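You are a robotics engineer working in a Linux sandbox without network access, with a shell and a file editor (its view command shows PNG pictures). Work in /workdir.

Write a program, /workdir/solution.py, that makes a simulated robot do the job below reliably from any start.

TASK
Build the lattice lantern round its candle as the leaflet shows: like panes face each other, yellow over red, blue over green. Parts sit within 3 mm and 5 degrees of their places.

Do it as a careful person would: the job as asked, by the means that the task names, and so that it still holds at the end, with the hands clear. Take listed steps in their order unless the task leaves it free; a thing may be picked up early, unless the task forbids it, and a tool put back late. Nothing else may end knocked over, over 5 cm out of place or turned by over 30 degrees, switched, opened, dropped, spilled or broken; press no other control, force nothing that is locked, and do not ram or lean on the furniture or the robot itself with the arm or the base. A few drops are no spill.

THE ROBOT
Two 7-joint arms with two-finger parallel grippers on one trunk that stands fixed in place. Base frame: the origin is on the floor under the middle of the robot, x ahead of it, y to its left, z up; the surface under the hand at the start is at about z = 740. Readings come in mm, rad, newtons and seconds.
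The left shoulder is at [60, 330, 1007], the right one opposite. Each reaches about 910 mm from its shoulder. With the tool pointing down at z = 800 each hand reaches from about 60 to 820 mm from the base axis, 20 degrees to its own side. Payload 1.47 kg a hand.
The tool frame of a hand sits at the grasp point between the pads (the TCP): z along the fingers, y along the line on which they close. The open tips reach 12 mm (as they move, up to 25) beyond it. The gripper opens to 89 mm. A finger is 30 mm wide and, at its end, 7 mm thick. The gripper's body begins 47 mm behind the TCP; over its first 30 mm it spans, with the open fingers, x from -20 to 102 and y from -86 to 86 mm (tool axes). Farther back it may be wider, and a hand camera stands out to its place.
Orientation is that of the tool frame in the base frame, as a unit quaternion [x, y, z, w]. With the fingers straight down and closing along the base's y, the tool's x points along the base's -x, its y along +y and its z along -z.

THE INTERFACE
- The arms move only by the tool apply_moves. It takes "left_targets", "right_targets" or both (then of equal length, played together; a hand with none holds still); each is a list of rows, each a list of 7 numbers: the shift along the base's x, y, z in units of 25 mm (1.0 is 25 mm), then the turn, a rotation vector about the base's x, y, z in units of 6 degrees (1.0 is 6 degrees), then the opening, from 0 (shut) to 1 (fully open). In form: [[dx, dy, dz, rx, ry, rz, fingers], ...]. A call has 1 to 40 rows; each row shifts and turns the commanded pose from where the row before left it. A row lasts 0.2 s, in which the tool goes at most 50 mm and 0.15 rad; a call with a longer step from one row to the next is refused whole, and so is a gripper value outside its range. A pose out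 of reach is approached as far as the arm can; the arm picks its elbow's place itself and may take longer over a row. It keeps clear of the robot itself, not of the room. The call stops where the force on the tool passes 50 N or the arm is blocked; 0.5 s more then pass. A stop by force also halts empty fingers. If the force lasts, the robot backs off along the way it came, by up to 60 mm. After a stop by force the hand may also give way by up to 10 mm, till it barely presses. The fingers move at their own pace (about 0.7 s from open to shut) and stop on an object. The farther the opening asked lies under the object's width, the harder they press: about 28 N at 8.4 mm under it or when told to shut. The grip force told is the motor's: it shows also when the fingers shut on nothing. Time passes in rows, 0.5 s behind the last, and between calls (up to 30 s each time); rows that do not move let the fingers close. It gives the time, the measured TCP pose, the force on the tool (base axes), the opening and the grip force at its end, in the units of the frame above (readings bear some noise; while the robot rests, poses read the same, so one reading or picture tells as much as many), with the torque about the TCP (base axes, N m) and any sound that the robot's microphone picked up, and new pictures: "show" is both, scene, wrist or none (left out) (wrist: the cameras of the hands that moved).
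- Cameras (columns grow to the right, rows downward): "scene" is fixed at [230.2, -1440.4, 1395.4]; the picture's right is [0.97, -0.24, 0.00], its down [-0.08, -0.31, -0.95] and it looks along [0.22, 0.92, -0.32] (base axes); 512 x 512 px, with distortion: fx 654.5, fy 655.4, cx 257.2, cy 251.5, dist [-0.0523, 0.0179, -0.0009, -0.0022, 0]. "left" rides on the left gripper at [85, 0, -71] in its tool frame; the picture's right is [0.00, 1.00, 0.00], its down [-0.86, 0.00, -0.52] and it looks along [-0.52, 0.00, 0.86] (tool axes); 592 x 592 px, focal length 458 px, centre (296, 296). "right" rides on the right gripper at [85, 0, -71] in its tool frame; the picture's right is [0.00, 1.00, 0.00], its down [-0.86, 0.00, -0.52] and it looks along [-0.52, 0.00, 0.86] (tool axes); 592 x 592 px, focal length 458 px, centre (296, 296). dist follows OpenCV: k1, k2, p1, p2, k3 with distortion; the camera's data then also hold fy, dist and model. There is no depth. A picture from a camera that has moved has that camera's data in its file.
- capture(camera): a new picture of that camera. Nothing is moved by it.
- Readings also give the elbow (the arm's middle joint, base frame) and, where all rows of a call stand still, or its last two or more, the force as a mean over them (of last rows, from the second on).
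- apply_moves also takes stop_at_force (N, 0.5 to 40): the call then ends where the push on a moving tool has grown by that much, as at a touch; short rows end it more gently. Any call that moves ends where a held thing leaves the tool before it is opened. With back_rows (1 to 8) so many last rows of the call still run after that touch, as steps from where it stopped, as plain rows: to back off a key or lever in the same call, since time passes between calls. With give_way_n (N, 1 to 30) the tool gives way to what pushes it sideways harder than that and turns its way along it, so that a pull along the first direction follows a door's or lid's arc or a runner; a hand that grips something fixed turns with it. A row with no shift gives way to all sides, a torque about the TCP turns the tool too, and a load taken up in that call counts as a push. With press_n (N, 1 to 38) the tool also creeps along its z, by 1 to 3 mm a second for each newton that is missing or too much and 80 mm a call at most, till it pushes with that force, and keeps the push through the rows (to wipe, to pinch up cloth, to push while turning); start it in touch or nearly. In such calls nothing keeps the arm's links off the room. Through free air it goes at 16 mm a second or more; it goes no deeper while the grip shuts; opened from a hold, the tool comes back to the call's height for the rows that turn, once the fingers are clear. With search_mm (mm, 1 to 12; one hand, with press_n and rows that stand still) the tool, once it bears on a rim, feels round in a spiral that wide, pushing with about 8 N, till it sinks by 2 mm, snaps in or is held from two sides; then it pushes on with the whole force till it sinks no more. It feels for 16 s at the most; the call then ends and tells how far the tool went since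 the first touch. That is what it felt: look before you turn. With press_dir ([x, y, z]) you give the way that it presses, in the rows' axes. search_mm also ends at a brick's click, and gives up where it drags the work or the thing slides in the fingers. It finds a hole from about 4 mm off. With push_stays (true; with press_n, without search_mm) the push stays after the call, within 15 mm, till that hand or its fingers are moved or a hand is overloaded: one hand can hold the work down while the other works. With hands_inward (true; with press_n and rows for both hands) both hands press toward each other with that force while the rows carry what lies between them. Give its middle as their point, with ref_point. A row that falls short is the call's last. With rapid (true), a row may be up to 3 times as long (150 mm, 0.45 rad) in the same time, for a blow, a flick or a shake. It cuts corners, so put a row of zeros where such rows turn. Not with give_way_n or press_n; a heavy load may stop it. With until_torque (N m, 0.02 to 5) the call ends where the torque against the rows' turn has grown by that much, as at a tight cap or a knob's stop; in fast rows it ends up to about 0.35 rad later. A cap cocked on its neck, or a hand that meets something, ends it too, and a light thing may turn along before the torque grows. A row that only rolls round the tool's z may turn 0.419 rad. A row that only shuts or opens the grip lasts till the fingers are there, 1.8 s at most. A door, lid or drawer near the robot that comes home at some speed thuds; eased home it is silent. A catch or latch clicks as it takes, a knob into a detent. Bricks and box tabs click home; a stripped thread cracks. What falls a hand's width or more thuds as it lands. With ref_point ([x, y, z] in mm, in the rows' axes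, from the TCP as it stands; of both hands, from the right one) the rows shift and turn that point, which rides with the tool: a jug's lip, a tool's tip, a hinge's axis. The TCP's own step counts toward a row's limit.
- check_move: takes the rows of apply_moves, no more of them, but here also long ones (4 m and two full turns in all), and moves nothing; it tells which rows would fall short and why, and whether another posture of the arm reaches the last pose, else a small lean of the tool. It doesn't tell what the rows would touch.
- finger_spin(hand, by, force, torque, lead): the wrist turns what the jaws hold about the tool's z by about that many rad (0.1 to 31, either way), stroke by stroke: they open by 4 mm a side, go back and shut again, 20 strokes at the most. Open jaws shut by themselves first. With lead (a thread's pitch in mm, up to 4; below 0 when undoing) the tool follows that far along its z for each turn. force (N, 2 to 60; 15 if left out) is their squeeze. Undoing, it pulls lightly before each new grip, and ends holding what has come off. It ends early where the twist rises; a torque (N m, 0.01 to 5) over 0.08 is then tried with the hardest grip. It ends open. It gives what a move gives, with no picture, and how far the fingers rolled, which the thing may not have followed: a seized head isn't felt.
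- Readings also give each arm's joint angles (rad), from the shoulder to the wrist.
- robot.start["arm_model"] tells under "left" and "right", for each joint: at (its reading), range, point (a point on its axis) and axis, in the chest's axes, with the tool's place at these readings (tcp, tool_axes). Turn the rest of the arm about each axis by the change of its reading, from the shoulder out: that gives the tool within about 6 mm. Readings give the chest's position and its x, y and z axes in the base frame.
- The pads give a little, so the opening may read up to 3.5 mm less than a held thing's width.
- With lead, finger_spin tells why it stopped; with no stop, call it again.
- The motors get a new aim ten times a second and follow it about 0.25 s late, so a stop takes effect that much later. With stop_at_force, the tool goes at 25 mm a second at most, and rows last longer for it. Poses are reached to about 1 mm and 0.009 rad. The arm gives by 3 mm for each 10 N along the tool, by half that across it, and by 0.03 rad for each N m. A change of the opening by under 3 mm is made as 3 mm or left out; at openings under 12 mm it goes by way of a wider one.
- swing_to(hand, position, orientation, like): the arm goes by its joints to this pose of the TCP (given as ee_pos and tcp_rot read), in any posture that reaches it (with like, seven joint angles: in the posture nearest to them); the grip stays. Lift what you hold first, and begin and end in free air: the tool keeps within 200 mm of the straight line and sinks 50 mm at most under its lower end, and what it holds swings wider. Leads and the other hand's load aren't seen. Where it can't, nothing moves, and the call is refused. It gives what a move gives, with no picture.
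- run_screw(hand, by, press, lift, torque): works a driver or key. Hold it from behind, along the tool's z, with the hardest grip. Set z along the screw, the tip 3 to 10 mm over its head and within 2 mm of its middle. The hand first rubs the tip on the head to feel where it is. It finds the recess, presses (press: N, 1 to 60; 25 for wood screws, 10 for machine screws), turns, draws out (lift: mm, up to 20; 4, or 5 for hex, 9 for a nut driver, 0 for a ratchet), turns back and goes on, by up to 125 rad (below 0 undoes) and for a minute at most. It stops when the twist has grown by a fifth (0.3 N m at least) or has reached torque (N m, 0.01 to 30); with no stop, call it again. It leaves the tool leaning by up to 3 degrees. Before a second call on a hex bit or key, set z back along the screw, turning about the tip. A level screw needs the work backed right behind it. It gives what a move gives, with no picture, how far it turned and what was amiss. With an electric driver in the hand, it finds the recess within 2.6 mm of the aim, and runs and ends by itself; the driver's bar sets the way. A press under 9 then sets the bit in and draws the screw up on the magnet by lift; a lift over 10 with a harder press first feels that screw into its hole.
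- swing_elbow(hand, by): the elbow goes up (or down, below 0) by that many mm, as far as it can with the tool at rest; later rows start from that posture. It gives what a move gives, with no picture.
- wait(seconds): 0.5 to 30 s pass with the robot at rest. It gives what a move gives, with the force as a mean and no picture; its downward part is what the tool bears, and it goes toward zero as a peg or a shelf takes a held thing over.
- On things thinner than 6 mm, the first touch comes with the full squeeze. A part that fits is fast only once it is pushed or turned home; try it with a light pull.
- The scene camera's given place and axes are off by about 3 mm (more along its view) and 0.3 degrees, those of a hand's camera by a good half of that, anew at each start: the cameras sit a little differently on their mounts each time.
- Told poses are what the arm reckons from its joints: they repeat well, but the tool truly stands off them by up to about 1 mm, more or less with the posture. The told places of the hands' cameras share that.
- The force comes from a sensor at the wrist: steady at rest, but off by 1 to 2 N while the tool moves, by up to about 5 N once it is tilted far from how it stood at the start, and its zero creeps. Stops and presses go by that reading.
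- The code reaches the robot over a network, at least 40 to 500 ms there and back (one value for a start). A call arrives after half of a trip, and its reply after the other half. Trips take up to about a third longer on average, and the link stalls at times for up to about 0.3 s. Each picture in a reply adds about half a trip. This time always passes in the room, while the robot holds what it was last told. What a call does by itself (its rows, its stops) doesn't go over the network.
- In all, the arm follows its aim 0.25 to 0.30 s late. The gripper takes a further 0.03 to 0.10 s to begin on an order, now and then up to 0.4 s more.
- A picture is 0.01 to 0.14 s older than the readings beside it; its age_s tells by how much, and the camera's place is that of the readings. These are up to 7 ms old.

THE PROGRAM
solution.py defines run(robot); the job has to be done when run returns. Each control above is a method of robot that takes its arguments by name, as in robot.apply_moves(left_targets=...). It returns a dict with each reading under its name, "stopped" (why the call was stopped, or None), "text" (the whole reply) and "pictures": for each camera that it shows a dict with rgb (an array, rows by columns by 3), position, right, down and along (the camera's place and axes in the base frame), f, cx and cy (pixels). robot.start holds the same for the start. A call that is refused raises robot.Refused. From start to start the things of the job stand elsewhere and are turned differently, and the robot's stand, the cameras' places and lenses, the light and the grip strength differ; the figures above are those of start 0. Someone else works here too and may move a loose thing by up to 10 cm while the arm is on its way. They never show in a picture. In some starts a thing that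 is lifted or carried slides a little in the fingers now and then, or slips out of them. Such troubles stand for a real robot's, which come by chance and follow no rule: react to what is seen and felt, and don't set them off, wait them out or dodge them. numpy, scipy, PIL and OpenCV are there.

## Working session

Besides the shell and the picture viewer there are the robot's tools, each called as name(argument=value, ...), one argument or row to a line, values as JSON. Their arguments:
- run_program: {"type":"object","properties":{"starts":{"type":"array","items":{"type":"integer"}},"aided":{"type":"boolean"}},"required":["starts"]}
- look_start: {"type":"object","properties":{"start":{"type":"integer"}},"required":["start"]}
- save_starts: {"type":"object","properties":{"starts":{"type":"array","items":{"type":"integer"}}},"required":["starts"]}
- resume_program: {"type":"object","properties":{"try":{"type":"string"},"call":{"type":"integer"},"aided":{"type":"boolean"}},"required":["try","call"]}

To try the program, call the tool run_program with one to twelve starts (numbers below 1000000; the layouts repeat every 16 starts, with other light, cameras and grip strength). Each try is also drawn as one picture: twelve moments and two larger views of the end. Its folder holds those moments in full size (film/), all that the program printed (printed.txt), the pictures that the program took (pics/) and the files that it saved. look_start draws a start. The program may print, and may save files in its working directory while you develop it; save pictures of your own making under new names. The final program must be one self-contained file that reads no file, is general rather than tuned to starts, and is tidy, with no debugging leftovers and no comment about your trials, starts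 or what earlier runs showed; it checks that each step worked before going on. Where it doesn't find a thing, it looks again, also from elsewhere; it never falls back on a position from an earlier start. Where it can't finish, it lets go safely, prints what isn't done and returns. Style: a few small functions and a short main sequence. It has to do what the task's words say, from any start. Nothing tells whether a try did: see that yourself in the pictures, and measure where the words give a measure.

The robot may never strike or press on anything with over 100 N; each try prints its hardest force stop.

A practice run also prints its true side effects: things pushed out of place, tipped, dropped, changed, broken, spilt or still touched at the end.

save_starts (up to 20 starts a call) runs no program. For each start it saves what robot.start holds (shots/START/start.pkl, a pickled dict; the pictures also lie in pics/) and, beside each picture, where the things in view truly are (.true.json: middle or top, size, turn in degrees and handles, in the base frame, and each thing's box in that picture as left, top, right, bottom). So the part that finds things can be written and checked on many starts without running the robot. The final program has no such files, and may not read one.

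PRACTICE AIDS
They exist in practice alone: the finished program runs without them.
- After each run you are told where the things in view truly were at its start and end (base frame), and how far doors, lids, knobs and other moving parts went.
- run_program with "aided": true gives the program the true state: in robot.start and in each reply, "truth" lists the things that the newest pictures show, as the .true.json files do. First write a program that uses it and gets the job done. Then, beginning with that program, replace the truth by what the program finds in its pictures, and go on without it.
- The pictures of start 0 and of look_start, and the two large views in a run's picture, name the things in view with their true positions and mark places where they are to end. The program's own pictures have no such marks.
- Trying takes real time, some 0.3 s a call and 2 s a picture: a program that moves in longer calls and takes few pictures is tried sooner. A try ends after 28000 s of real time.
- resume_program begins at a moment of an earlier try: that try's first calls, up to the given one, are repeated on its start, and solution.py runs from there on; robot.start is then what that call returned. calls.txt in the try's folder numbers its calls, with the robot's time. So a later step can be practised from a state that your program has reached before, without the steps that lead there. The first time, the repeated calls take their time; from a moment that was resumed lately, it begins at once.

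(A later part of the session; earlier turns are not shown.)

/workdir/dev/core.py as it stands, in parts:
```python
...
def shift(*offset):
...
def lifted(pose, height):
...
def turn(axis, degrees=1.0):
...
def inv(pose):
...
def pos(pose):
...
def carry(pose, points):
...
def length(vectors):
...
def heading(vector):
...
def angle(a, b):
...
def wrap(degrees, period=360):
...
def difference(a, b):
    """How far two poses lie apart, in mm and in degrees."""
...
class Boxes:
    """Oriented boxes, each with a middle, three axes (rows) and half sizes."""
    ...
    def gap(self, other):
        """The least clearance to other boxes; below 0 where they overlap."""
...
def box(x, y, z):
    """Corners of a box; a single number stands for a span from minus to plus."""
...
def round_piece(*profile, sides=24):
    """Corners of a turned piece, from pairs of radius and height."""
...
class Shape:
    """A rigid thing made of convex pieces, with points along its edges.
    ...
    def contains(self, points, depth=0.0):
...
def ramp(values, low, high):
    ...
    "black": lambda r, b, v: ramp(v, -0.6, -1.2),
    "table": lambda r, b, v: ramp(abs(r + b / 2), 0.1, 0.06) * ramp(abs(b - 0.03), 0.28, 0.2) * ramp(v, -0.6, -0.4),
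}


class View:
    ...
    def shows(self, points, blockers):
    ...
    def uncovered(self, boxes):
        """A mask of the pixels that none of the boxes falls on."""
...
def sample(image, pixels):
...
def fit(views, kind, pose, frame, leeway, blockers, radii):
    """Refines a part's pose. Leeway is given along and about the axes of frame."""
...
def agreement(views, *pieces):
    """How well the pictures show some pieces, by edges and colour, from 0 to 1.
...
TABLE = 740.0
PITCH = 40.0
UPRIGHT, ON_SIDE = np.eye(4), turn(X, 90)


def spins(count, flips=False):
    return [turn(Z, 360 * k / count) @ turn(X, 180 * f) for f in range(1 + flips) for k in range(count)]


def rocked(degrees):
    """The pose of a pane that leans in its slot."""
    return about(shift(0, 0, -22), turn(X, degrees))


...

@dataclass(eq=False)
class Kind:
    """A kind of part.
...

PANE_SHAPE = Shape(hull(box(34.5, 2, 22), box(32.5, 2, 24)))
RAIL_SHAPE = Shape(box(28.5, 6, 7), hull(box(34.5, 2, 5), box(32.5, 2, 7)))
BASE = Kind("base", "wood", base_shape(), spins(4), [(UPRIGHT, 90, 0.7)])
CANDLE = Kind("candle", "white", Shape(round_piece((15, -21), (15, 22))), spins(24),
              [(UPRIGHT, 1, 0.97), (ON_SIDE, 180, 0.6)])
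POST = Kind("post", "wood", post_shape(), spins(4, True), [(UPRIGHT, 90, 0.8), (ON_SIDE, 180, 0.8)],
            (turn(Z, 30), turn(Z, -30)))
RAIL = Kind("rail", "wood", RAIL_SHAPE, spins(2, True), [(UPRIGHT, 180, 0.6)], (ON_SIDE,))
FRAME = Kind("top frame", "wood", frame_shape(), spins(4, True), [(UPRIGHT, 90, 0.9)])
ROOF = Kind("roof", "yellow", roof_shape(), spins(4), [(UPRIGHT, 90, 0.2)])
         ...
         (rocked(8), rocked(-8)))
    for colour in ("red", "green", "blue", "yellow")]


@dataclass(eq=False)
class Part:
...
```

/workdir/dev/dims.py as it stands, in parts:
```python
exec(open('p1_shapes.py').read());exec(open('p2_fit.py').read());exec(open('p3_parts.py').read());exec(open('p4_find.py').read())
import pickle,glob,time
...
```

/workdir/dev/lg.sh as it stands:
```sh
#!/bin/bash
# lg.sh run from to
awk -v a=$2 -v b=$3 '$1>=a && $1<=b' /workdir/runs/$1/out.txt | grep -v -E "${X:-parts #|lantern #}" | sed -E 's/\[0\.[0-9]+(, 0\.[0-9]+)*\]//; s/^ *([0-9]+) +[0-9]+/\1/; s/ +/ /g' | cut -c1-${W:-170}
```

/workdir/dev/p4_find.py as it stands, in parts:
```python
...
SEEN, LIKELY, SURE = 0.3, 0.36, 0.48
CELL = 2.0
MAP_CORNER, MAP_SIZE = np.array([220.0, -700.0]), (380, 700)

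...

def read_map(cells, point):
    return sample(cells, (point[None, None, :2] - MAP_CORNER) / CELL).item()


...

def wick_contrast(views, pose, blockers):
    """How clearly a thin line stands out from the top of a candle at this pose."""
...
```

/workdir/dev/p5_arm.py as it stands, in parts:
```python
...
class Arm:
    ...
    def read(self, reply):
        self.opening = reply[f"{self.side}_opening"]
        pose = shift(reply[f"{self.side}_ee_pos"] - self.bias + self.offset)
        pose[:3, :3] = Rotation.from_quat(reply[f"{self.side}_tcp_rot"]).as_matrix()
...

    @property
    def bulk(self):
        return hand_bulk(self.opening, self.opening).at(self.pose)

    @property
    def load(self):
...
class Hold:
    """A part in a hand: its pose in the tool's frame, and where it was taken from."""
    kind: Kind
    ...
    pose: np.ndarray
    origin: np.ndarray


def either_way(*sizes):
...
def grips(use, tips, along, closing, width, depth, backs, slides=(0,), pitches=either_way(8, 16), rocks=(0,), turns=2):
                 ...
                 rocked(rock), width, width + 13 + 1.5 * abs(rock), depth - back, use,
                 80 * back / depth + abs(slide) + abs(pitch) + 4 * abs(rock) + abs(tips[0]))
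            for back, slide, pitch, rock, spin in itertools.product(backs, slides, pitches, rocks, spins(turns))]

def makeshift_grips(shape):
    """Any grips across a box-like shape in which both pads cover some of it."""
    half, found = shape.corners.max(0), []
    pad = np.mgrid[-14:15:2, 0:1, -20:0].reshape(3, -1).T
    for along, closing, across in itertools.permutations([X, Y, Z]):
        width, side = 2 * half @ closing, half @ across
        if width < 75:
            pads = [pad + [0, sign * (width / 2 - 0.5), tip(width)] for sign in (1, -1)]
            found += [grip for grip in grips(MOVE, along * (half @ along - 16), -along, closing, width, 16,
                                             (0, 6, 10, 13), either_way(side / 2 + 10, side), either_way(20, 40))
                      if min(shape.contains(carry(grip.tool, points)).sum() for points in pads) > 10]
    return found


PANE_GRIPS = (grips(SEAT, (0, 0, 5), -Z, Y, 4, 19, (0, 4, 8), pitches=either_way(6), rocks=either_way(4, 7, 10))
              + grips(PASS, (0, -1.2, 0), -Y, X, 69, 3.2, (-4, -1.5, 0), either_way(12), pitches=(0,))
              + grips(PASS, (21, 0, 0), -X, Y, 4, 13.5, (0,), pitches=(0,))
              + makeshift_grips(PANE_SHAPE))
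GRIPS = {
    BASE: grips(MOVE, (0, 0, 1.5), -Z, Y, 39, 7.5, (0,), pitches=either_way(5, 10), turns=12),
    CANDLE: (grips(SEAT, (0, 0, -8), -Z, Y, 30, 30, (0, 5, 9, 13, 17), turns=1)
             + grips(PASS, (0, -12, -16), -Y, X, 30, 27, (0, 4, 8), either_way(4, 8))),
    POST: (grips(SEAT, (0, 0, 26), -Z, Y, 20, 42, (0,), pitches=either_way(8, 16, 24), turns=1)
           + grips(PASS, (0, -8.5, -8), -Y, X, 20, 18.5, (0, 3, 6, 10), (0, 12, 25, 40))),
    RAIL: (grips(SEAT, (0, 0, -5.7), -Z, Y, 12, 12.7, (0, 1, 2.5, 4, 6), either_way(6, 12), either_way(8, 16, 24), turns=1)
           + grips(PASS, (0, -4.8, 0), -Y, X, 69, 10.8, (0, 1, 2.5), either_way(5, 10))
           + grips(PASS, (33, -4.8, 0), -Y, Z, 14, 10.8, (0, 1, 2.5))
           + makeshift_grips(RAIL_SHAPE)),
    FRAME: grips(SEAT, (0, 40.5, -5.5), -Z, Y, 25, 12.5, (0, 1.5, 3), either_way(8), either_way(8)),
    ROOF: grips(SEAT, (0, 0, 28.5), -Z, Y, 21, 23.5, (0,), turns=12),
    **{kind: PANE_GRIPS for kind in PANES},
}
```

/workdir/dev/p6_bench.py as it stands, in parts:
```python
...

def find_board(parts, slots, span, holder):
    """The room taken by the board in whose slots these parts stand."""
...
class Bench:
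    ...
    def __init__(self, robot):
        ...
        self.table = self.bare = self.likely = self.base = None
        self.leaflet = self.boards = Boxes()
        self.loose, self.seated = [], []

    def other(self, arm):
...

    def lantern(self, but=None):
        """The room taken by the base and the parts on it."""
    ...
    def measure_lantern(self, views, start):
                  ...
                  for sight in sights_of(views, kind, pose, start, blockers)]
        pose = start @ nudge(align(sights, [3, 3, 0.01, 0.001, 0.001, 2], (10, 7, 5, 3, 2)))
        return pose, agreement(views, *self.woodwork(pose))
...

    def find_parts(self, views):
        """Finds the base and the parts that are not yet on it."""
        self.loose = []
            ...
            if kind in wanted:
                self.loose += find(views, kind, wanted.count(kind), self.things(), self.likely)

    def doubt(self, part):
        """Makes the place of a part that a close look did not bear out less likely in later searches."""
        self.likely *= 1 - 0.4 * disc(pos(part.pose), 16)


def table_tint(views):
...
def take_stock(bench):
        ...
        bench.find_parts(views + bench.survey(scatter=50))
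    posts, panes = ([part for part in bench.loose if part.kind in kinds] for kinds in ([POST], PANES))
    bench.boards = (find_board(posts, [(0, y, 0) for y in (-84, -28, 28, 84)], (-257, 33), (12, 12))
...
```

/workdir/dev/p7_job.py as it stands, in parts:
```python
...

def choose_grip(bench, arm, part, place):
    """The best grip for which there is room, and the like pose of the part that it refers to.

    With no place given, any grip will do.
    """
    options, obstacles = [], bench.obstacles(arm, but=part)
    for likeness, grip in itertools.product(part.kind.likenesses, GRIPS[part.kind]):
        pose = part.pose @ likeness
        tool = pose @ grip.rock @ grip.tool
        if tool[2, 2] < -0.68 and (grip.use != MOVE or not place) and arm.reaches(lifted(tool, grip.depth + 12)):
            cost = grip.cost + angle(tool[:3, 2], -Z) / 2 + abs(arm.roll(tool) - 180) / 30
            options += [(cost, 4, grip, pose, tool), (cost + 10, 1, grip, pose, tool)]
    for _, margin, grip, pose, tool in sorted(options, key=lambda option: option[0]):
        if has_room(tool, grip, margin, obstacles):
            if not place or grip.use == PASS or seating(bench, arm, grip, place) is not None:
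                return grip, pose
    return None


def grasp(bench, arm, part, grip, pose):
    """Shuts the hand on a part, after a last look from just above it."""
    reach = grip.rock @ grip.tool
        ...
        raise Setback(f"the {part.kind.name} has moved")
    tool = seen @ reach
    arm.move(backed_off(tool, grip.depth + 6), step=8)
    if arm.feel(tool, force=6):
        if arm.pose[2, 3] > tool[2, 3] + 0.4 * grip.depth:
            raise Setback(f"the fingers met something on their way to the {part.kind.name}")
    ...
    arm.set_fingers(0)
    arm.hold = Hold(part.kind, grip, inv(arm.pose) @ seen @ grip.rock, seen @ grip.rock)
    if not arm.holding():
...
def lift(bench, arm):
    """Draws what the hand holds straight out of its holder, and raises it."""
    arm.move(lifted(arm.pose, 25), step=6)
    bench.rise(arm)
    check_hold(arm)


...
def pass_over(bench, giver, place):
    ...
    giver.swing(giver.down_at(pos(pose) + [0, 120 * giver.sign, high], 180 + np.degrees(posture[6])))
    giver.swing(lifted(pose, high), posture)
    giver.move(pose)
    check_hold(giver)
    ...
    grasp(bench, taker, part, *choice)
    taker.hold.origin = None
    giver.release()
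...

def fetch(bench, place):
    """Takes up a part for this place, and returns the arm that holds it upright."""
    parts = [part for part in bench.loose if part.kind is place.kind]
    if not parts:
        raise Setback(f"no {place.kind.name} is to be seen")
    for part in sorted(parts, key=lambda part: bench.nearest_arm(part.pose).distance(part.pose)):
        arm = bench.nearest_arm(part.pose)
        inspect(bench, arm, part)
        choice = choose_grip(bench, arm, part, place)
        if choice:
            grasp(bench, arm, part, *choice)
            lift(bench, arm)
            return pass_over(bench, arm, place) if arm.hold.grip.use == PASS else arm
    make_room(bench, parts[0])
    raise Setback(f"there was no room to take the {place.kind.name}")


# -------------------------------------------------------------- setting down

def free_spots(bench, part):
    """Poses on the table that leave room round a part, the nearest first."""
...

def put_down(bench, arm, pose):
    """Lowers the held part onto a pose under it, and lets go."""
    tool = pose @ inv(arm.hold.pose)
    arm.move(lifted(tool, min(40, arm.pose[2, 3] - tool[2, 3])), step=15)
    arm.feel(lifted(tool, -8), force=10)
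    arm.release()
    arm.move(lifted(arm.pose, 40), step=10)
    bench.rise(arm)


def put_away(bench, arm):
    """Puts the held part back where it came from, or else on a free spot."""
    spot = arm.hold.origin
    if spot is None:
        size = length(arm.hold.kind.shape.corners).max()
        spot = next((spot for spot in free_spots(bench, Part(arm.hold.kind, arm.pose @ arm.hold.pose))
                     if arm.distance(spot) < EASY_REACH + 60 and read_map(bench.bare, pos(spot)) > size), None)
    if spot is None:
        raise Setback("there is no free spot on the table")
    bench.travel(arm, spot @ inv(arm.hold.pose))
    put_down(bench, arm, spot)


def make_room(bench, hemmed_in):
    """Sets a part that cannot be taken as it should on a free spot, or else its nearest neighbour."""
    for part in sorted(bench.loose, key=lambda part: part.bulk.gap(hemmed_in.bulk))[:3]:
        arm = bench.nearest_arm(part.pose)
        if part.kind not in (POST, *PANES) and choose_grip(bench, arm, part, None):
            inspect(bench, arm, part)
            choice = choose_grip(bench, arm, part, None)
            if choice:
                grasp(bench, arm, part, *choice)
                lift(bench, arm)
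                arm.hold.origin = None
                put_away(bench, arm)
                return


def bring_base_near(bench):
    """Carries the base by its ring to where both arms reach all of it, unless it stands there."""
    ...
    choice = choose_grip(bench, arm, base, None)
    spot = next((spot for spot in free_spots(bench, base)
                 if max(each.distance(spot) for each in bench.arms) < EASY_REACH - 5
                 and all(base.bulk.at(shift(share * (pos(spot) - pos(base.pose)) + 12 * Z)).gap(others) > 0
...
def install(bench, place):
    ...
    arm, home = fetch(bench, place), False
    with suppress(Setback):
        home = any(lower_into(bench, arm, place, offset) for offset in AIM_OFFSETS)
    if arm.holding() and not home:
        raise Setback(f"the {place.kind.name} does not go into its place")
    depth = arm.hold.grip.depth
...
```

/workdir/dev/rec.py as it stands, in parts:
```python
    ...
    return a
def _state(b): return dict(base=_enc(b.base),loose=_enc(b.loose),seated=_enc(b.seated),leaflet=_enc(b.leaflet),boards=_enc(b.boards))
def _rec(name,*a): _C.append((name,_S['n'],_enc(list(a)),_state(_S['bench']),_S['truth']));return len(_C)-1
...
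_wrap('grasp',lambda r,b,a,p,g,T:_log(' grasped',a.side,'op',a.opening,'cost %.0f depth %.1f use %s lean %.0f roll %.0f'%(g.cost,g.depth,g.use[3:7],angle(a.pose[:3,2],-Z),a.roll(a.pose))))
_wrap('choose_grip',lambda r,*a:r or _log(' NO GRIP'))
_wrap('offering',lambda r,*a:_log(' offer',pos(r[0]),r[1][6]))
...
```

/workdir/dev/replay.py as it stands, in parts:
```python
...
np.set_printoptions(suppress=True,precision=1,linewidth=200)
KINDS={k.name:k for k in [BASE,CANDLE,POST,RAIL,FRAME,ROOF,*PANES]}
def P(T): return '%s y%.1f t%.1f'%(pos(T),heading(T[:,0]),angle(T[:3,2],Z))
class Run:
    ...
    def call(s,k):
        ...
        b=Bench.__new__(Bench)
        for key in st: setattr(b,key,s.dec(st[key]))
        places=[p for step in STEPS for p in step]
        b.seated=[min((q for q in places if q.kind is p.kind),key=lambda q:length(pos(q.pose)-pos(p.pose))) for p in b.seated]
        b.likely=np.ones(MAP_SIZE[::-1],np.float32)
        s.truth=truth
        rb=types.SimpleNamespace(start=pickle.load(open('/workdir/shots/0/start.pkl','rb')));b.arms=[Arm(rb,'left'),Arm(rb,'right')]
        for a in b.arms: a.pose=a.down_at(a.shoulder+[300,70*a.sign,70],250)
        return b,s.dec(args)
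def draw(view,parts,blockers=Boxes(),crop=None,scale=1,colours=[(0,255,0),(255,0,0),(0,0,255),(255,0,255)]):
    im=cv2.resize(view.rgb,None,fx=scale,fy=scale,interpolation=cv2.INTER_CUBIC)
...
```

View /workdir/v1.png

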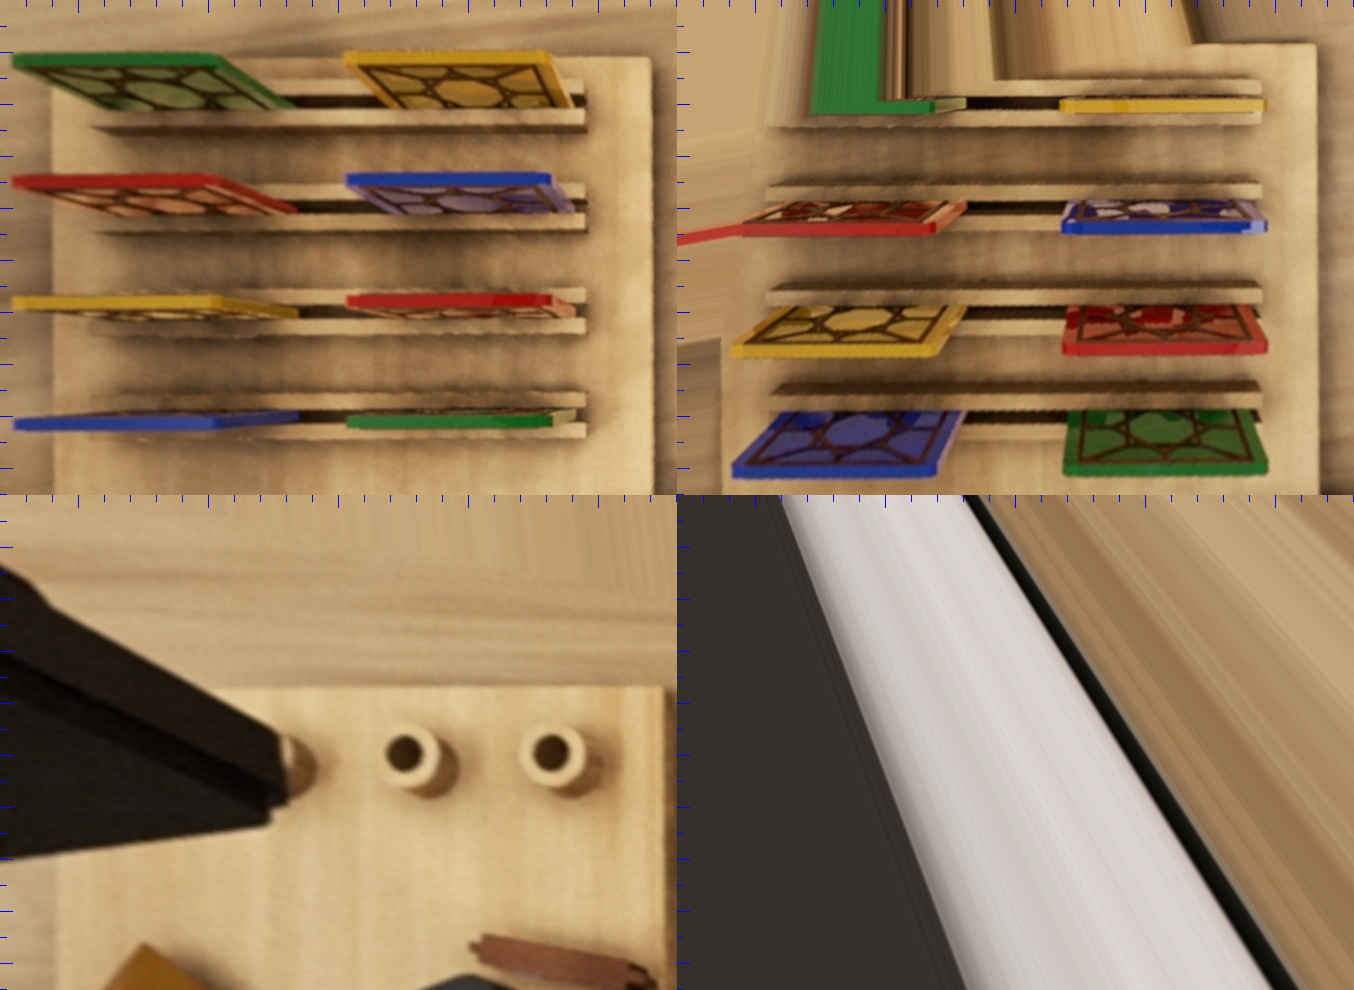

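```bash
cd /workdir && for d in runs/01[23]_*; do grep -E "=====|offer|REFUSED" $d/out.txt | grep -B1 -E "offer|REFUSED" | sed -E 's/^ *([0-9]+) +[0-9]+/\1/; s/===== ([a-z]+).*/\1/; s/(\.[0-9]{2})[0-9]+/\1/' | grep -v '^--' | tr '\n' ' ' | sed "s#^#${d:5} #" | cut -c1-900; echo; done | grep .; bash dev/lg.sh 013_start11 1 2000 | grep -B4 -A2 REFUSED | cut -c1-250 | head -16; grep -A3 offer runs/013_start12/out.txt runs/013_start10/out.txt | cut -c1-200 | head -12; cat dev/fk.py
```

```text
012_start3 545 rail 569  offer [540.  90. 950.] 0.64 
012_start4 63 candle 85  offer [450.   0. 930.] -2.5 
012_start6 92 candle 115  offer [450. 120. 930.] -2.5 
012_start9 91 candle 113  offer [540.  90. 950.] -2.5 466 rail 490  offer [540.  90. 950.] 0.64 553 rail 577  offer [540.  90. 950.] -2.5 
013_start10 473 red 492  offer [540. -90. 950.] -2.5 636 rail 657  offer [540.  90. 950.] -2.5 
013_start11 365 post 385  offer [540.  90. 950.] 0.64 387 REFUSED swing_to {'position': [539.57, 91.42, 1069.45], 'orientation': [0.5, 0.5, -0.5, 0.5], 'like': [0.17, 0.21, 0.02, 2.28, 1.72, 1.45, 0.64]} it found no way there; nothing moved 430 post 450  offer [540.  90. 950.] 0.64 452 REFUSED swing_to {'position': [539.57, 91.42, 1069.45], 'orientation': [0.5, 0.5, -0.5, 0.5], 'like': [0.17, 0.21, 0.02, 2.28, 1.72, 1.45, 0.64]} it found no way there; nothing moved 497 post 517  offer [540.  90. 950.] 0.64 
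013_start12 605 rail 626  offer [600.   0. 950.] 0.64 662 rail 684  offer [600.   0. 950.] -2.5 
013_start15 466 green 485  offer [510. -90. 930.] -2.5 
013_start5 513 rail 542  offer [450.  90. 950.] 0.64 
375 measure #38 post [777.1 466.9 750.4] y68.9 t90.0 d1.2 s0.76 ERR [ 0.1 -1.1 0.4] -1 tilt90
380 last look #39 [777.3 467.1 750.5] y-111.0 t90.0 s0.73 ERR [ 0.3 -0.9 0.5] -1 tilt90
383 grasped left op 19.9 cost 8 depth 18.5 use pass lean 8 roll 147
385 offer [540. 90. 950.] 0.6415926535897931
387 REFUSED swing_to {'position': [539.57, 91.42, 1069.45], 'orientation': [0.5, 0.5, -0.5, 0.5], 'like': [0.17, 0.21, 0.02, 2.28, 1.72, 1.45, 0.64]} it found no way ther
387 PRINT Setback: the left arm cannot get there (it found no way there; nothing moved).
430 ===== post [ 40. -40. 55.5]
440 measure #41 post [778.1 469.3 750.6] y68.8 t90.0 d2.2 s0.75 ERR [ 0.1 -0.7 0.6] 2 tilt90
445 last look #42 [778.3 469. 750.6] y-111.1 t90.0 s0.73 ERR [ 0.3 -1. 0.6] 2 tilt90
448 grasped left op 19.9 cost 8 depth 18.5 use pass lean 8 roll 147
450 offer [540. 90. 950.] 0.6415926535897931
452 REFUSED swing_to {'position': [539.57, 91.42, 1069.45], 'orientation': [0.5, 0.5, -0.5, 0.5], 'like': [0.17, 0.21, 0.02, 2.28, 1.72, 1.45, 0.64]} it found no way ther
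452 PRINT Setback: the left arm cannot get there (it found no way there; nothing moved).
455 ! apply l [783.2 469. 768.6] F [-0.7 -0.5 0.4] op 19.9 []
runs/013_start12/out.txt: 626  1060  offer [600.   0. 950.] 0.6415926535897931
runs/013_start12/out.txt- 639  1084  measure #86 rail [599.8 -14.3 950.6] y-0.3 t0.0 d0.7 s0.69 ERR [2.8 0.7 0.6] -0 tilt180
runs/013_start12/out.txt- 644  1093  last look #87 [599.9 -14.4 950.6] y180.0 t0.0 s0.71 ERR [2.9 0.6 0.6] -0 tilt180
runs/013_start12/out.txt- 647  1098  grasped right op 12.0 cost 0 depth 12.7 use seat lean 0 roll 210
--
runs/013_start12/out.txt: 684  1161  offer [600.   0. 950.] -2.5
runs/013_start12/out.txt- 699  1189  measure #94 rail [599.8 -14.6 946.3] y-0.2 t0.0 d1.4 s0.71 
runs/013_start12/out.txt- 704  1199  last look #95 [599.6 -14.3 946.3] y179.9 t0.0 s0.69 
runs/013_start12/out.txt- 707  1204  grasped right op 12.0 cost 0 depth 12.7 use seat lean 0 roll 210
--
runs/013_start10/out.txt: 492   782  offer [540. -90. 950.] -2.5
runs/013_start10/out.txt- 506   805  measure #54 red pane [539.7 -72.4 948.4] y-179.8 t0.0 d2.2 s0.62 ERR [-2.3 -1.4  1.4] 0 tilt1
from replay import *
S=pickle.load(open('/workdir/shots/0/start.pkl','rb'));M=S['arm_model']
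def fk(side,q):
    m=M[side];T=np.eye(4);T[:3,3]=m['tcp'];T[:3,:3]=np.array(m['tool_axes']).T
    A=np.eye(4)
    for p,ax,at,a in zip(m['point'],m['axis'],m['at'],q): A=A@about(shift(p),turn(ax,np.degrees(a-at)))
    return shift(S['chest position'])@A@T
if __name__=='__main__':
    print(M['left']['range'],M['left']['tool_axes'])
    np.set_printoptions(precision=2)
    for side in('left','right'):
        for j7 in(-2.5,-.93,.64,2.21):
            T=fk(side,[0.17,0.21,0.02,2.28,1.72,1.45,j7]);print(side,j7,pos(T),'x',T[:3,0],'z',T[:3,2])
        sg=1 if side=='left' else -1
        level = turn(X, 90 * sg) @ turn(Z, 90 * sg)
        for roll in(-180,-90,0,90): T=level@turn(Z,-roll*sg);print('  roll',roll,T[:3,0],T[:3,2])
```

```bash
cd /workdir/dev && cat > t7.py <<'E'
from replay import *
ims=[]
for d in('013_start5','013_start10','013_start12','013_start14'):
    r=Run(d);k=[k for k,c in enumerate(r.calls) if c[0]=='parts'][1];b,(v,)=r.call(k)
    table,bare=find_table(v)
    plane = np.array([[CELL, 0, MAP_CORNER[0]], [0, CELL, MAP_CORNER[1]], [0, 0, 745], [0, 0, 1]]);sums=0
    for view in v:
        lens = np.array([[view.focal, 0, view.centre[0], 0], [0, view.focal, view.centre[1], 0], [0, 0, 1, 0]]);free=view.uncovered(view.hands)
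        sums=sums+cv2.warpPerspective(np.dstack([view.rgb*free[...,None],free]),lens@inv(view.pose)@plane,MAP_SIZE,flags=cv2.INTER_LINEAR|cv2.WARP_INVERSE_MAP)
    im=np.uint8(sums[...,:3]/(sums[...,3:]+1e-3)).copy()
    for lv,c in((0,(255,0,0)),(42,(0,255,0)),(75,(0,0,255))):
        cv2.drawContours(im,cv2.findContours(np.uint8(bare>lv),cv2.RETR_LIST,cv2.CHAIN_APPROX_NONE)[0],-1,c,1)
    ims.append(im.transpose(1,0,2)[::-1,::-1])
save(ims,'/workdir/v1.png',2)
E
python3 t7.py
```

```text
(no output)
```

View /workdir/v1.png

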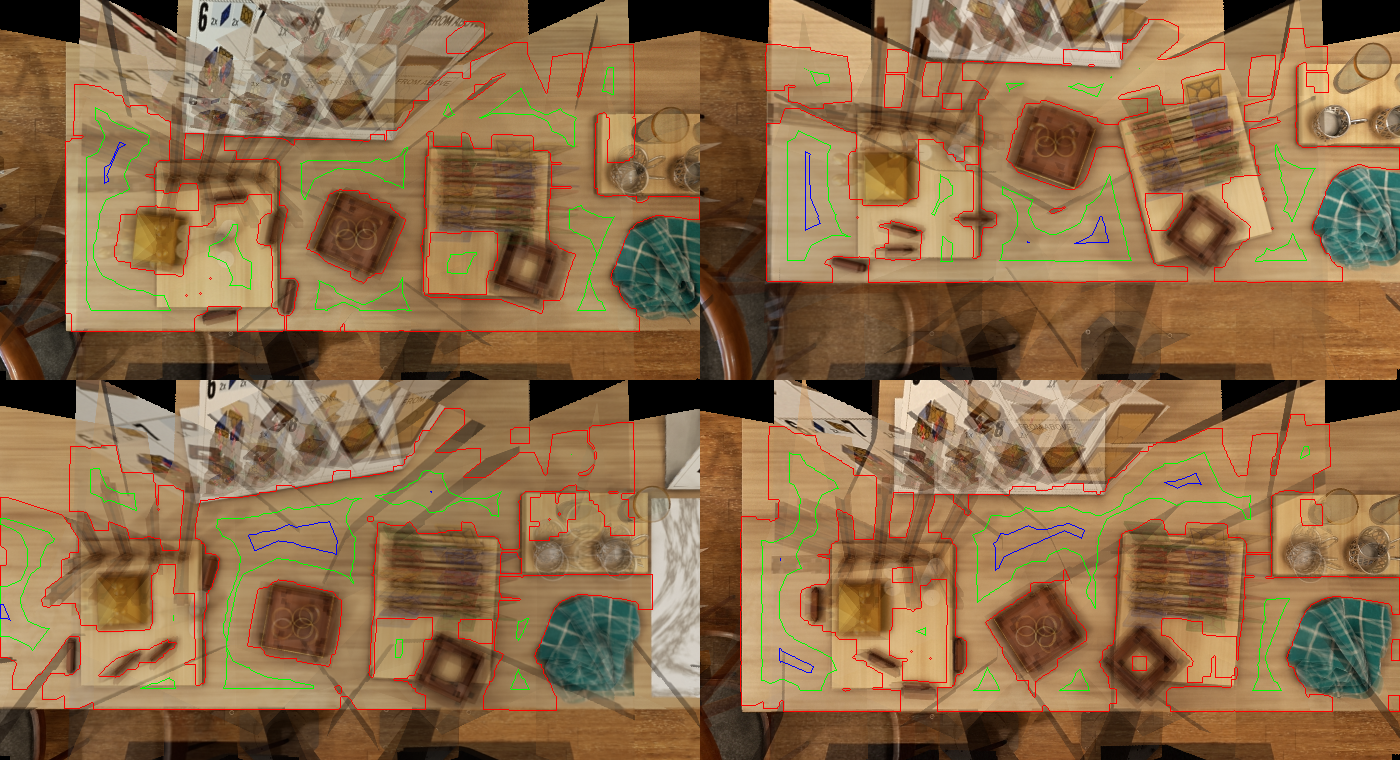

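```bash
cd /workdir/dev && cp -r /workdir/dev /tmp/dev_013 && cat > e1.py <<'E'
from ed import *
sub('p2_fit.py','''ramp(v, -0.6, -0.4),
}''','''ramp(v, -0.6, -0.4),
    "any": lambda r, b, v: np.ones_like(v),
}''')
sub('p3_parts.py','''UPRIGHT, ON_SIDE = np.eye(4), turn(X, 90)
''','''UPRIGHT, ON_SIDE = np.eye(4), turn(X, 90)
# Where the posts stand on their board, and the panes in their rack.
CUPS = np.outer([-84, -28, 28, 84], Y)
ROWS = np.outer([-60, -20, 20, 60], X)
SLOTS = np.vstack([ROWS - 55 * Y, ROWS + 55 * Y])
''','shift(0, 0, -22), turn','shift(0, 0, -18), turn',
'''@dataclass(eq=False)
class Kind:''','''def stand_shape():
    pieces = [box((-256, 33), 120, (0, 10))] + [round_piece((12.5, 10), (12.5, 22.5), sides=16) + cup for cup in CUPS]
    return Shape(*pieces, marks=[round_piece((7.5, 22.55), sides=12) + cup for cup in CUPS], bulk=pieces)


def rack_shape():
    board = box((-206, 83), 120, (0, 10))
    laths = [box((2.8, 8.7), 95, (10, 22.3)) * [side, 1, 1] + row for row in ROWS for side in (1, -1)]
    return Shape(board, *laths, bulk=[board] + [box(8.7, 95, (10, 22)) + row for row in ROWS])


@dataclass(eq=False)
class Kind:''',
'box(34.5, 2, 22), box(32.5, 2, 24)','box(34.5, 2, (-22, 23)), box(32.5, 2, (-24, 25))',
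'''    for colour in ("red", "green", "blue", "yellow")]
''','''    for colour in ("red", "green", "blue", "yellow")]
STAND = Kind("board of the posts", "any", stand_shape(), [], [])
RACK = Kind("rack of the panes", "any", rack_shape(), [], [])
''')
sub('p4_find.py','''CELL = 2.0
''','''ON_TABLE = [3, 3, 0.01, 0.001, 0.001, 2]
CELL = 2.0
''')
redef('p4_find.py','read_map','''
def read_map(cells, *points):
    """The least value of a map at some points."""
    return sample(cells, (np.array([points])[..., :2] - MAP_CORNER) / CELL).min()
''')
sub('p4_find.py','''def wick_contrast(''','''def board_guesses(parts, holders):
    """The likeliest poses of the board in whose holders these parts stand."""
    standing = [part.pose for part in parts if abs(part.pose[2, 2]) > 0.95]
    feet = np.reshape([[*pos(pose)[:2], TABLE] for pose in standing], (-1, 3))
    poses = [shift(foot) @ turn(Z, wrap(heading(pose[:, 0]), 90)) @ shift(-holder)
             for foot, pose in zip(feet, standing) for holder in holders]
    return sorted(poses, key=lambda pose: length(feet[:, None] - carry(pose, holders)).min(1).clip(0, 20).sum())[:8]


def in_rack(pane, rack):
    """The pose of a pane, set right by the slot under its top edge if there is one, for its foot hardly shows."""
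    pose = inv(rack) @ pane
    top, yaw = carry(pose, 25 * np.sign(pose[2, 2]) * Z), heading(pose[:, 0]) % 180
    aside = min(top[0] - ROWS[:, 0], key=abs)
    if abs(pose[2, 2]) < 0.9 or abs(yaw - 90) > 4 or abs(aside) > 8 or abs(top[1]) > 100 or abs(top[2] - 59) > 4:
        return pane
    lean = 1.3 * aside if abs(aside) > 2.5 else 0
    return rack @ shift(*top[:2], 59) @ turn(Z, yaw) @ turn(X, lean) @ shift(0, 0, -25)


def wick_contrast(''')
sub('p5_arm.py','''        self.opening = reply[f"{self.side}_opening"]
''','''        self.opening, self.weight = reply[f"{self.side}_opening"], -reply[f"{self.side}_contact_force"][2]
''','''    """A part in a hand: its pose in the tool's frame, and where it was taken from."""''','''    """A part in a hand: its pose in the tool's frame, where it was taken from and whether it may go back there."""''',
'''    origin: np.ndarray
''','''    origin: np.ndarray
    returnable: bool = True
''')
s=open('p5_arm.py').read();s=s[:s.index('def makeshift_grips')]+'''def makeshift_grips(shape):
    """All sorts of grips across a box-like shape."""
    half, found = -shape.corners.min(0), []
    for along, closing, across in itertools.permutations([X, Y, Z]):
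        width, side = 2 * half @ closing, half @ across
        found += grips(MOVE, along * (half @ along - 16), -along, closing, width, 16,
                       (0, 6, 10, 12.5), either_way(side / 2 + 10, side), either_way(20, 40))
    return found


def covering(shape, candidates):
    """The grips in which both pads cover enough of the shape."""
    pad = np.mgrid[-12:13:2, 0:1, -20:-1].reshape(3, -1).T + 0.5 * Z
    return [grip for grip in candidates
            if all(shape.contains(carry(grip.tool, pad + [0, side * (grip.width / 2 - 0.6), tip(grip.width)])).sum() > 10
                   for side in (1, -1))]


PANE_GRIPS = (grips(SEAT, (0, 0, 5), -Z, Y, 4, 19, (0, 4, 8), pitches=either_way(6), rocks=either_way(4, 7, 10, 15))
              + grips(PASS, (0, -1.2, 0), -Y, X, 69, 3.2, (-4, -1.5, 0), either_way(12), pitches=(0,))
              + grips(PASS, (21, 0, 0), -X, Y, 4, 13.5, (0,), pitches=(0,))
              + makeshift_grips(PANE_SHAPE))
GRIPS = {kind: covering(kind.shape, candidates) for kind, candidates in [
    (BASE, grips(MOVE, (0, 0, 1.5), -Z, Y, 39, 7.5, (0,), pitches=either_way(5, 10), turns=12)),
    (CANDLE, grips(SEAT, (0, 0, -8), -Z, Y, 30, 30, (0, 5, 9, 13, 17), turns=1)
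     + grips(PASS, (0, -12, -16), -Y, X, 30, 27, (0, 4, 8), either_way(4, 8))),
    (POST, grips(SEAT, (0, 0, 26), -Z, Y, 20, 42, (0,), pitches=either_way(8, 16, 24), turns=1)
     + grips(PASS, (0, -8.5, -8), -Y, X, 20, 18.5, (0, 3, 6, 10), (0, 12, 25, 40))),
    (RAIL, grips(SEAT, (0, 0, -5.7), -Z, Y, 12, 12.7, (0, 1, 2.5, 4, 6), either_way(6, 12), either_way(8, 16, 24), turns=1)
     + grips(PASS, (0, -4.8, 0), -Y, X, 69, 10.8, (0, 1, 2.5), either_way(5, 10))
     + grips(PASS, (33, -4.8, 0), -Y, Z, 14, 10.8, (0, 1, 2.5))
     + makeshift_grips(RAIL_SHAPE)),
    (FRAME, grips(SEAT, (0, 40.5, -5.5), -Z, Y, 25, 12.5, (0, 1.5, 3), either_way(8), either_way(8))),
    (ROOF, grips(SEAT, (0, 0, 28.5), -Z, Y, 21, 23.5, (0,), turns=12)),
    *[(kind, PANE_GRIPS) for kind in PANES]]}


''';open('p5_arm.py','w').write(s)
redef('p6_bench.py','find_board','')
sub('p6_bench.py','''        self.leaflet = self.boards = Boxes()
        self.loose, self.seated = [], []
''','''        self.leaflet, self.board_poses = Boxes(), {}
        self.loose, self.seated, self.failed_grips = [], [], []
''','''    def lantern(self, but=None):''','''    @property
    def boards(self):
        return bulk_of(Part(*board) for board in self.board_poses.items())

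    def lantern(self, but=None):''','[3, 3, 0.01, 0.001, 0.001, 2]','ON_TABLE',
'''    def find_parts(self, views):
        """Finds the base and the parts that are not yet on it."""''','''    def find_board(self, views, kind, starts):
        """Finds a board where it lay before, or near one of the starts."""
        things, before = self.things(), [self.board_poses[kind]] if kind in self.board_poses else []
        poses = [fit(views, kind, start, start, ON_TABLE, things, (10, 7, 5, 3, 2)) for start in before + starts]
        if not poses:
            raise Setback(f"the {kind.name} is not to be seen")
        self.board_poses[kind] = max(poses, key=lambda pose: agreement(views, (kind, pose, things)))

    def find_parts(self, views):
        """Finds the base, the parts that are not yet on it, and their boards."""''',
'''self.things(), self.likely)
''','''self.things(), self.likely)
        posts, panes = ([part for part in self.loose if part.kind in kinds] for kinds in ([POST], PANES))
        self.find_board(views, STAND, board_guesses(posts, CUPS))
        self.find_board(views, RACK, board_guesses(panes, SLOTS))
        for pane in panes:
            pane.pose = in_rack(pane.pose, self.board_poses[RACK])
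''')
s=open('p6_bench.py').read();s=s[:s.index('    posts, panes = ([part for part in bench.loose')]+'\n\n';open('p6_bench.py','w').write(s)
redef('p7_job.py','inspect','''
def measure_part(bench, arm, part, views, starts, rounds):
    """A part's pose in close pictures, and how well they agree. One that the other hand holds may have slid in it."""
    giver, rack = bench.other(arm), Part(RACK, bench.board_poses[RACK])
    racked = part.kind in PANES and part.bulk.gap(rack.bulk) < -3
    if racked:
        bench.find_board(views, RACK, [rack.pose @ shift(aside * X) for aside in (-12, -6, 6, 12)])
    blockers = bench.blockers(but=part)
    if giver.hold:
        more = [shift(out * giver.pose[:3, 2] - down * Z) @ part.pose for out in (0, 7) for down in (0, 6, 12)]
    else:
        more = [guess for guess, _ in guesses(views, part.kind, 1, blockers, disc(pos(part.pose), 30))]
    pose, score = search(views, part.kind, starts + more, blockers, rounds)
    return in_rack(pose, bench.board_poses[RACK]) if racked else pose, score


def inspect(bench, arm, part):
    """Measures a part from close by, and from more sides if it is not clear or lies askew."""
    views = bench.look_round(arm, pos(part.pose))
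    pose, score = measure_part(bench, arm, part, views, [part.pose], 4)
    if score < SURE + 0.1 or difference(pose, levelled(pose))[1] > 12:
        views += bench.look_round(arm, pos(part.pose), (30, 120, 240), back=30)
        pose, score = measure_part(bench, arm, part, views, [part.pose, pose], 12)
    if score < SURE:
        bench.doubt(part)
        raise Setback(f"the {part.kind.name} is not where it was seen")
    if part.kind is CANDLE and abs(pose[2, 2]) < 0.7:
        pose = max((pose, pose @ turn(Y, 180)), key=lambda end: wick_contrast(views, end, bench.blockers(but=part)))
    part.pose = pose
''')
redef('p7_job.py','choose_grip','''
def choose_grip(bench, arm, part, place):
    """The best grip for which there is room, and the like pose of the part that it refers to.

    With no place given, any grip will do. Grips like those that have just failed are shunned.
    """
    options, obstacles = [], bench.obstacles(arm, but=part)
    for likeness, grip in itertools.product(part.kind.likenesses, GRIPS[part.kind]):
        pose = part.pose @ likeness
        tool = pose @ grip.rock @ grip.tool
        jams = grip.rock[2, 2] < 1 and angle((pose @ grip.rock)[:3, 2], Z) > 10.5
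        if tool[2, 2] < -0.68 and not jams and (grip.use != MOVE or not place) and arm.reaches(lifted(tool, grip.depth + 12)):
            cost = grip.cost + angle(tool[:3, 2], -Z) / 2 + abs(arm.roll(tool) - 180) / 30
            cost += sum(70 * np.exp(-np.hypot(*difference(tool, failed)) / 25) for failed in bench.failed_grips)
            options += [(cost, 4, grip, pose, tool), (cost + 10, 1, grip, pose, tool)]
    for cost, margin, grip, pose, tool in sorted(options, key=lambda option: option[0]):
        if cost < 200 and has_room(tool, grip, margin, obstacles):
            if not place or grip.use == PASS or seating(bench, arm, grip, place) is not None:
                return grip, pose
    return None
''')
sub('p7_job.py','''    tool = seen @ reach
''','''    tool = seen @ reach
    bench.failed_grips += [tool @ spin for spin in spins(2)]
''','''    arm.move(lifted(arm.pose, 25), step=6)
    bench.rise(arm)
    check_hold(arm)
''','''    start = arm.pose
    arm.move(lifted(start, 20), step=6)
    if arm.weight > arm.hold.tare + 3:
        arm.feel(start)
        arm.release()
        raise Setback("the part sticks in its holder")
    bench.rise(arm)
    check_hold(arm)
    bench.failed_grips = []
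''','''    arm.move(backed_off(tool, grip.depth + 6), step=8)
''','''    arm.move(backed_off(tool, grip.depth + 6), step=8)
    tare = arm.weight
''','seen @ grip.rock, seen @ grip.rock)','seen @ grip.rock, seen @ grip.rock, tare)',
'''    giver.swing(lifted(pose, high), posture)
''','''    with suppress(Setback):
        giver.swing(lifted(pose, high), posture)
    giver.move(lifted(pose, high))
''','taker.hold.origin = None','taker.hold.returnable, bench.failed_grips = False, []')
sub('p5_arm.py','''    """A part in a hand: its pose in the tool's frame, where it was taken from and whether it may go back there."""''','''    """A part in a hand, with its pose in the tool's frame and where it was taken from.

    Tare is the weight that the hand bore without it.
    """''','''    returnable''','''    tare: float
    returnable''','abs(tips[0]))','abs(tips[0]) + 8 * (use == PASS) * -(site @ spin)[2, 0])')
redef('p7_job.py','fetch','''
def fetch(bench, place):
    """Takes up a part for this place, the handiest first, and returns the arm that holds it upright."""
    options = [(bench.nearest_arm(part.pose), part) for part in bench.loose if part.kind is place.kind]
    if not options:
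        raise Setback(f"no {place.kind.name} is to be seen")
    options.sort(key=lambda option: (not choose_grip(bench, *option, place), option[0].distance(option[1].pose)))
    for arm, part in options:
        inspect(bench, arm, part)
        choice = choose_grip(bench, arm, part, place)
        if choice:
            grasp(bench, arm, part, *choice)
            lift(bench, arm)
            return pass_over(bench, arm, place) if arm.hold.grip.use == PASS else arm
    any(make_room(bench, part) for _, part in options)
    raise Setback(f"there was no room to take the {place.kind.name}")
''')
redef('p7_job.py','free_spots','''
def free_spots(bench, part, area, room):
    """Poses, within an area of the table, that leave so much room round a part; the nearest come first."""
    corners, others = carry(part.pose, part.kind.shape.corners) - pos(part.pose), bench.things(but=part) + bench.boards
    middles = np.mgrid[380:760:10, -560:561:10, TABLE:TABLE + 1].reshape(3, -1).T - corners[:, 2].min() * Z
    for middle in middles[length(middles - pos(part.pose)).argsort()]:
        spot = shift(middle - pos(part.pose)) @ part.pose
        if read_map(area, middle, *(middle + corners)) > room - 5 and Part(part.kind, spot).bulk.gap(others) > room:
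            yield spot
''')
redef('p7_job.py','put_down','''
def put_down(bench, arm, pose):
    """Lowers the held part onto a pose under it, and lets go."""
    tool = pose @ inv(arm.hold.pose)
    arm.move(lifted(tool, min(50, arm.pose[2, 3] - tool[2, 3])), step=15)
    arm.feel(lifted(tool, -8), force=10)
    arm.release()
    arm.move(backed_off(arm.pose, 45), step=8)
    bench.rise(arm)
''')
redef('p7_job.py','put_away','''
def put_away(bench, arm):
    """Puts the held part back where it came from, or else on a free spot."""
    hold, obstacles = arm.hold, bench.things() + bench.boards
    spots = (spot for room in (35, 22, 8) for spot in free_spots(bench, Part(hold.kind, hold.origin), bench.bare, room)
             if arm.distance(spot) < EASY_REACH + 60 and difference(spot, hold.origin)[0] > 30
             and arm.reaches(spot @ inv(hold.pose)) and has_room(spot @ inv(hold.pose), hold.grip, 4, obstacles))
    spot = hold.origin if hold.returnable else next(spots, None)
    if spot is None:
        raise Setback("there is no free spot on the table")
    bench.travel(arm, spot @ inv(hold.pose))
    put_down(bench, arm, spot)
''')
redef('p7_job.py','make_room','''
def make_room(bench, hemmed_in):
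    """Sets a part that cannot be taken as it should on a free spot, or else a neighbour; tells whether it did."""
    for part in sorted(bench.loose, key=lambda part: (part is not hemmed_in, part.bulk.gap(hemmed_in.bulk))):
        arm = bench.nearest_arm(part.pose)
        if part.bulk.gap(hemmed_in.bulk) < 70 and choose_grip(bench, arm, part, None):
            inspect(bench, arm, part)
            choice = choose_grip(bench, arm, part, None)
            if choice:
                grasp(bench, arm, part, *choice)
                lift(bench, arm)
                arm.hold.returnable = False
                put_away(bench, arm)
                return True
    return False
''')
sub('p7_job.py','''    spot = next((spot for spot in free_spots(bench, base)
''','''    spot = next((levelled(spot) for spot in free_spots(bench, base, bench.table, 22)
''')
sub('rec.py',"boards=_enc(b.boards))","board_poses={k.name:v for k,v in b.board_poses.items()})",
"_wrap('choose_grip',lambda r,*a:r or _log(' NO GRIP'))","""_wrap('choose_grip',lambda r,b,a,p,*c:r or _log(' NO GRIP',p.kind.name,_p(p.pose)))
_wrap('lift',lambda r,b,a:_log(' weight %.1f'%(a.weight-a.hold.tare),a.hold.kind.name))
_wrap('put_down',lambda r,b,a,T:_log(' put down',_p(T)))
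_wrap('inspect',lambda r,b,a,p:p.kind in PANES and _log(' pane',_p(p.pose),_err(p.kind,p.pose),'rack',_p(b.board_poses[RACK])))""")
sub('replay.py','ROOF,*PANES]}','ROOF,STAND,RACK,*PANES]}',"        for key in st: setattr(b,key,s.dec(st[key]))\n","""        for key in st:
            if key=='boards':
                B=s.dec(st[key]);b.board_poses={}
                for K,i,cx in((STAND,0,-112),(RACK,5,-62))[:len(B.middles)]:
                    F=shift(B.middles[i]);F[:3,:3]=B.axes[i].T;b.board_poses[K]=F@shift(-cx,0,-5)
            elif key=='board_poses': b.board_poses={KINDS[k]:v for k,v in st[key].items()}
            else: setattr(b,key,s.dec(st[key]))
        b.failed_grips=[]
""")
E
python3 e1.py && bash build.sh && python3 -c "
from core import *
import collections
for k,g in GRIPS.items(): print(k.name,dict(collections.Counter((x.use[3:7],x.width) for x in g)),min(x.cost for x in g))
"
```

```text
ok 0.8
1647 ../solution.py
base {('set ', 39): 60} 0.0
candle {('seat', 30): 25, ('pass', 30): 146} -8.0
post {('seat', 20): 7, ('pass', 20): 160} -8.0
rail {('seat', 12): 175, ('pass', 69): 82, ('pass', 14): 26, ('set ', np.float64(12.0)): 144, ('set ', np.float64(14.0)): 164, ('set ', np.float64(69.0)): 85} -8.0
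top frame {('seat', 25): 54} 0.0
roof {('seat', 21): 60} 0.0
red pane {('seat', 4): 162, ('pass', 69): 18, ('pass', 4): 2, ('set ', np.float64(4.0)): 236, ('set ', np.float64(48.0)): 157, ('set ', np.float64(69.0)): 159} -108.0
green pane {('seat', 4): 162, ('pass', 69): 18, ('pass', 4): 2, ('set ', np.float64(4.0)): 236, ('set ', np.float64(48.0)): 157, ('set ', np.float64(69.0)): 159} -108.0
blue pane {('seat', 4): 162, ('pass', 69): 18, ('pass', 4): 2, ('set ', np.float64(4.0)): 236, ('set ', np.float64(48.0)): 157, ('set ', np.float64(69.0)): 159} -108.0
yellow pane {('seat', 4): 162, ('pass', 69): 18, ('pass', 4): 2, ('set ', np.float64(4.0)): 236, ('set ', np.float64(48.0)): 157, ('set ', np.float64(69.0)): 159} -108.0
```

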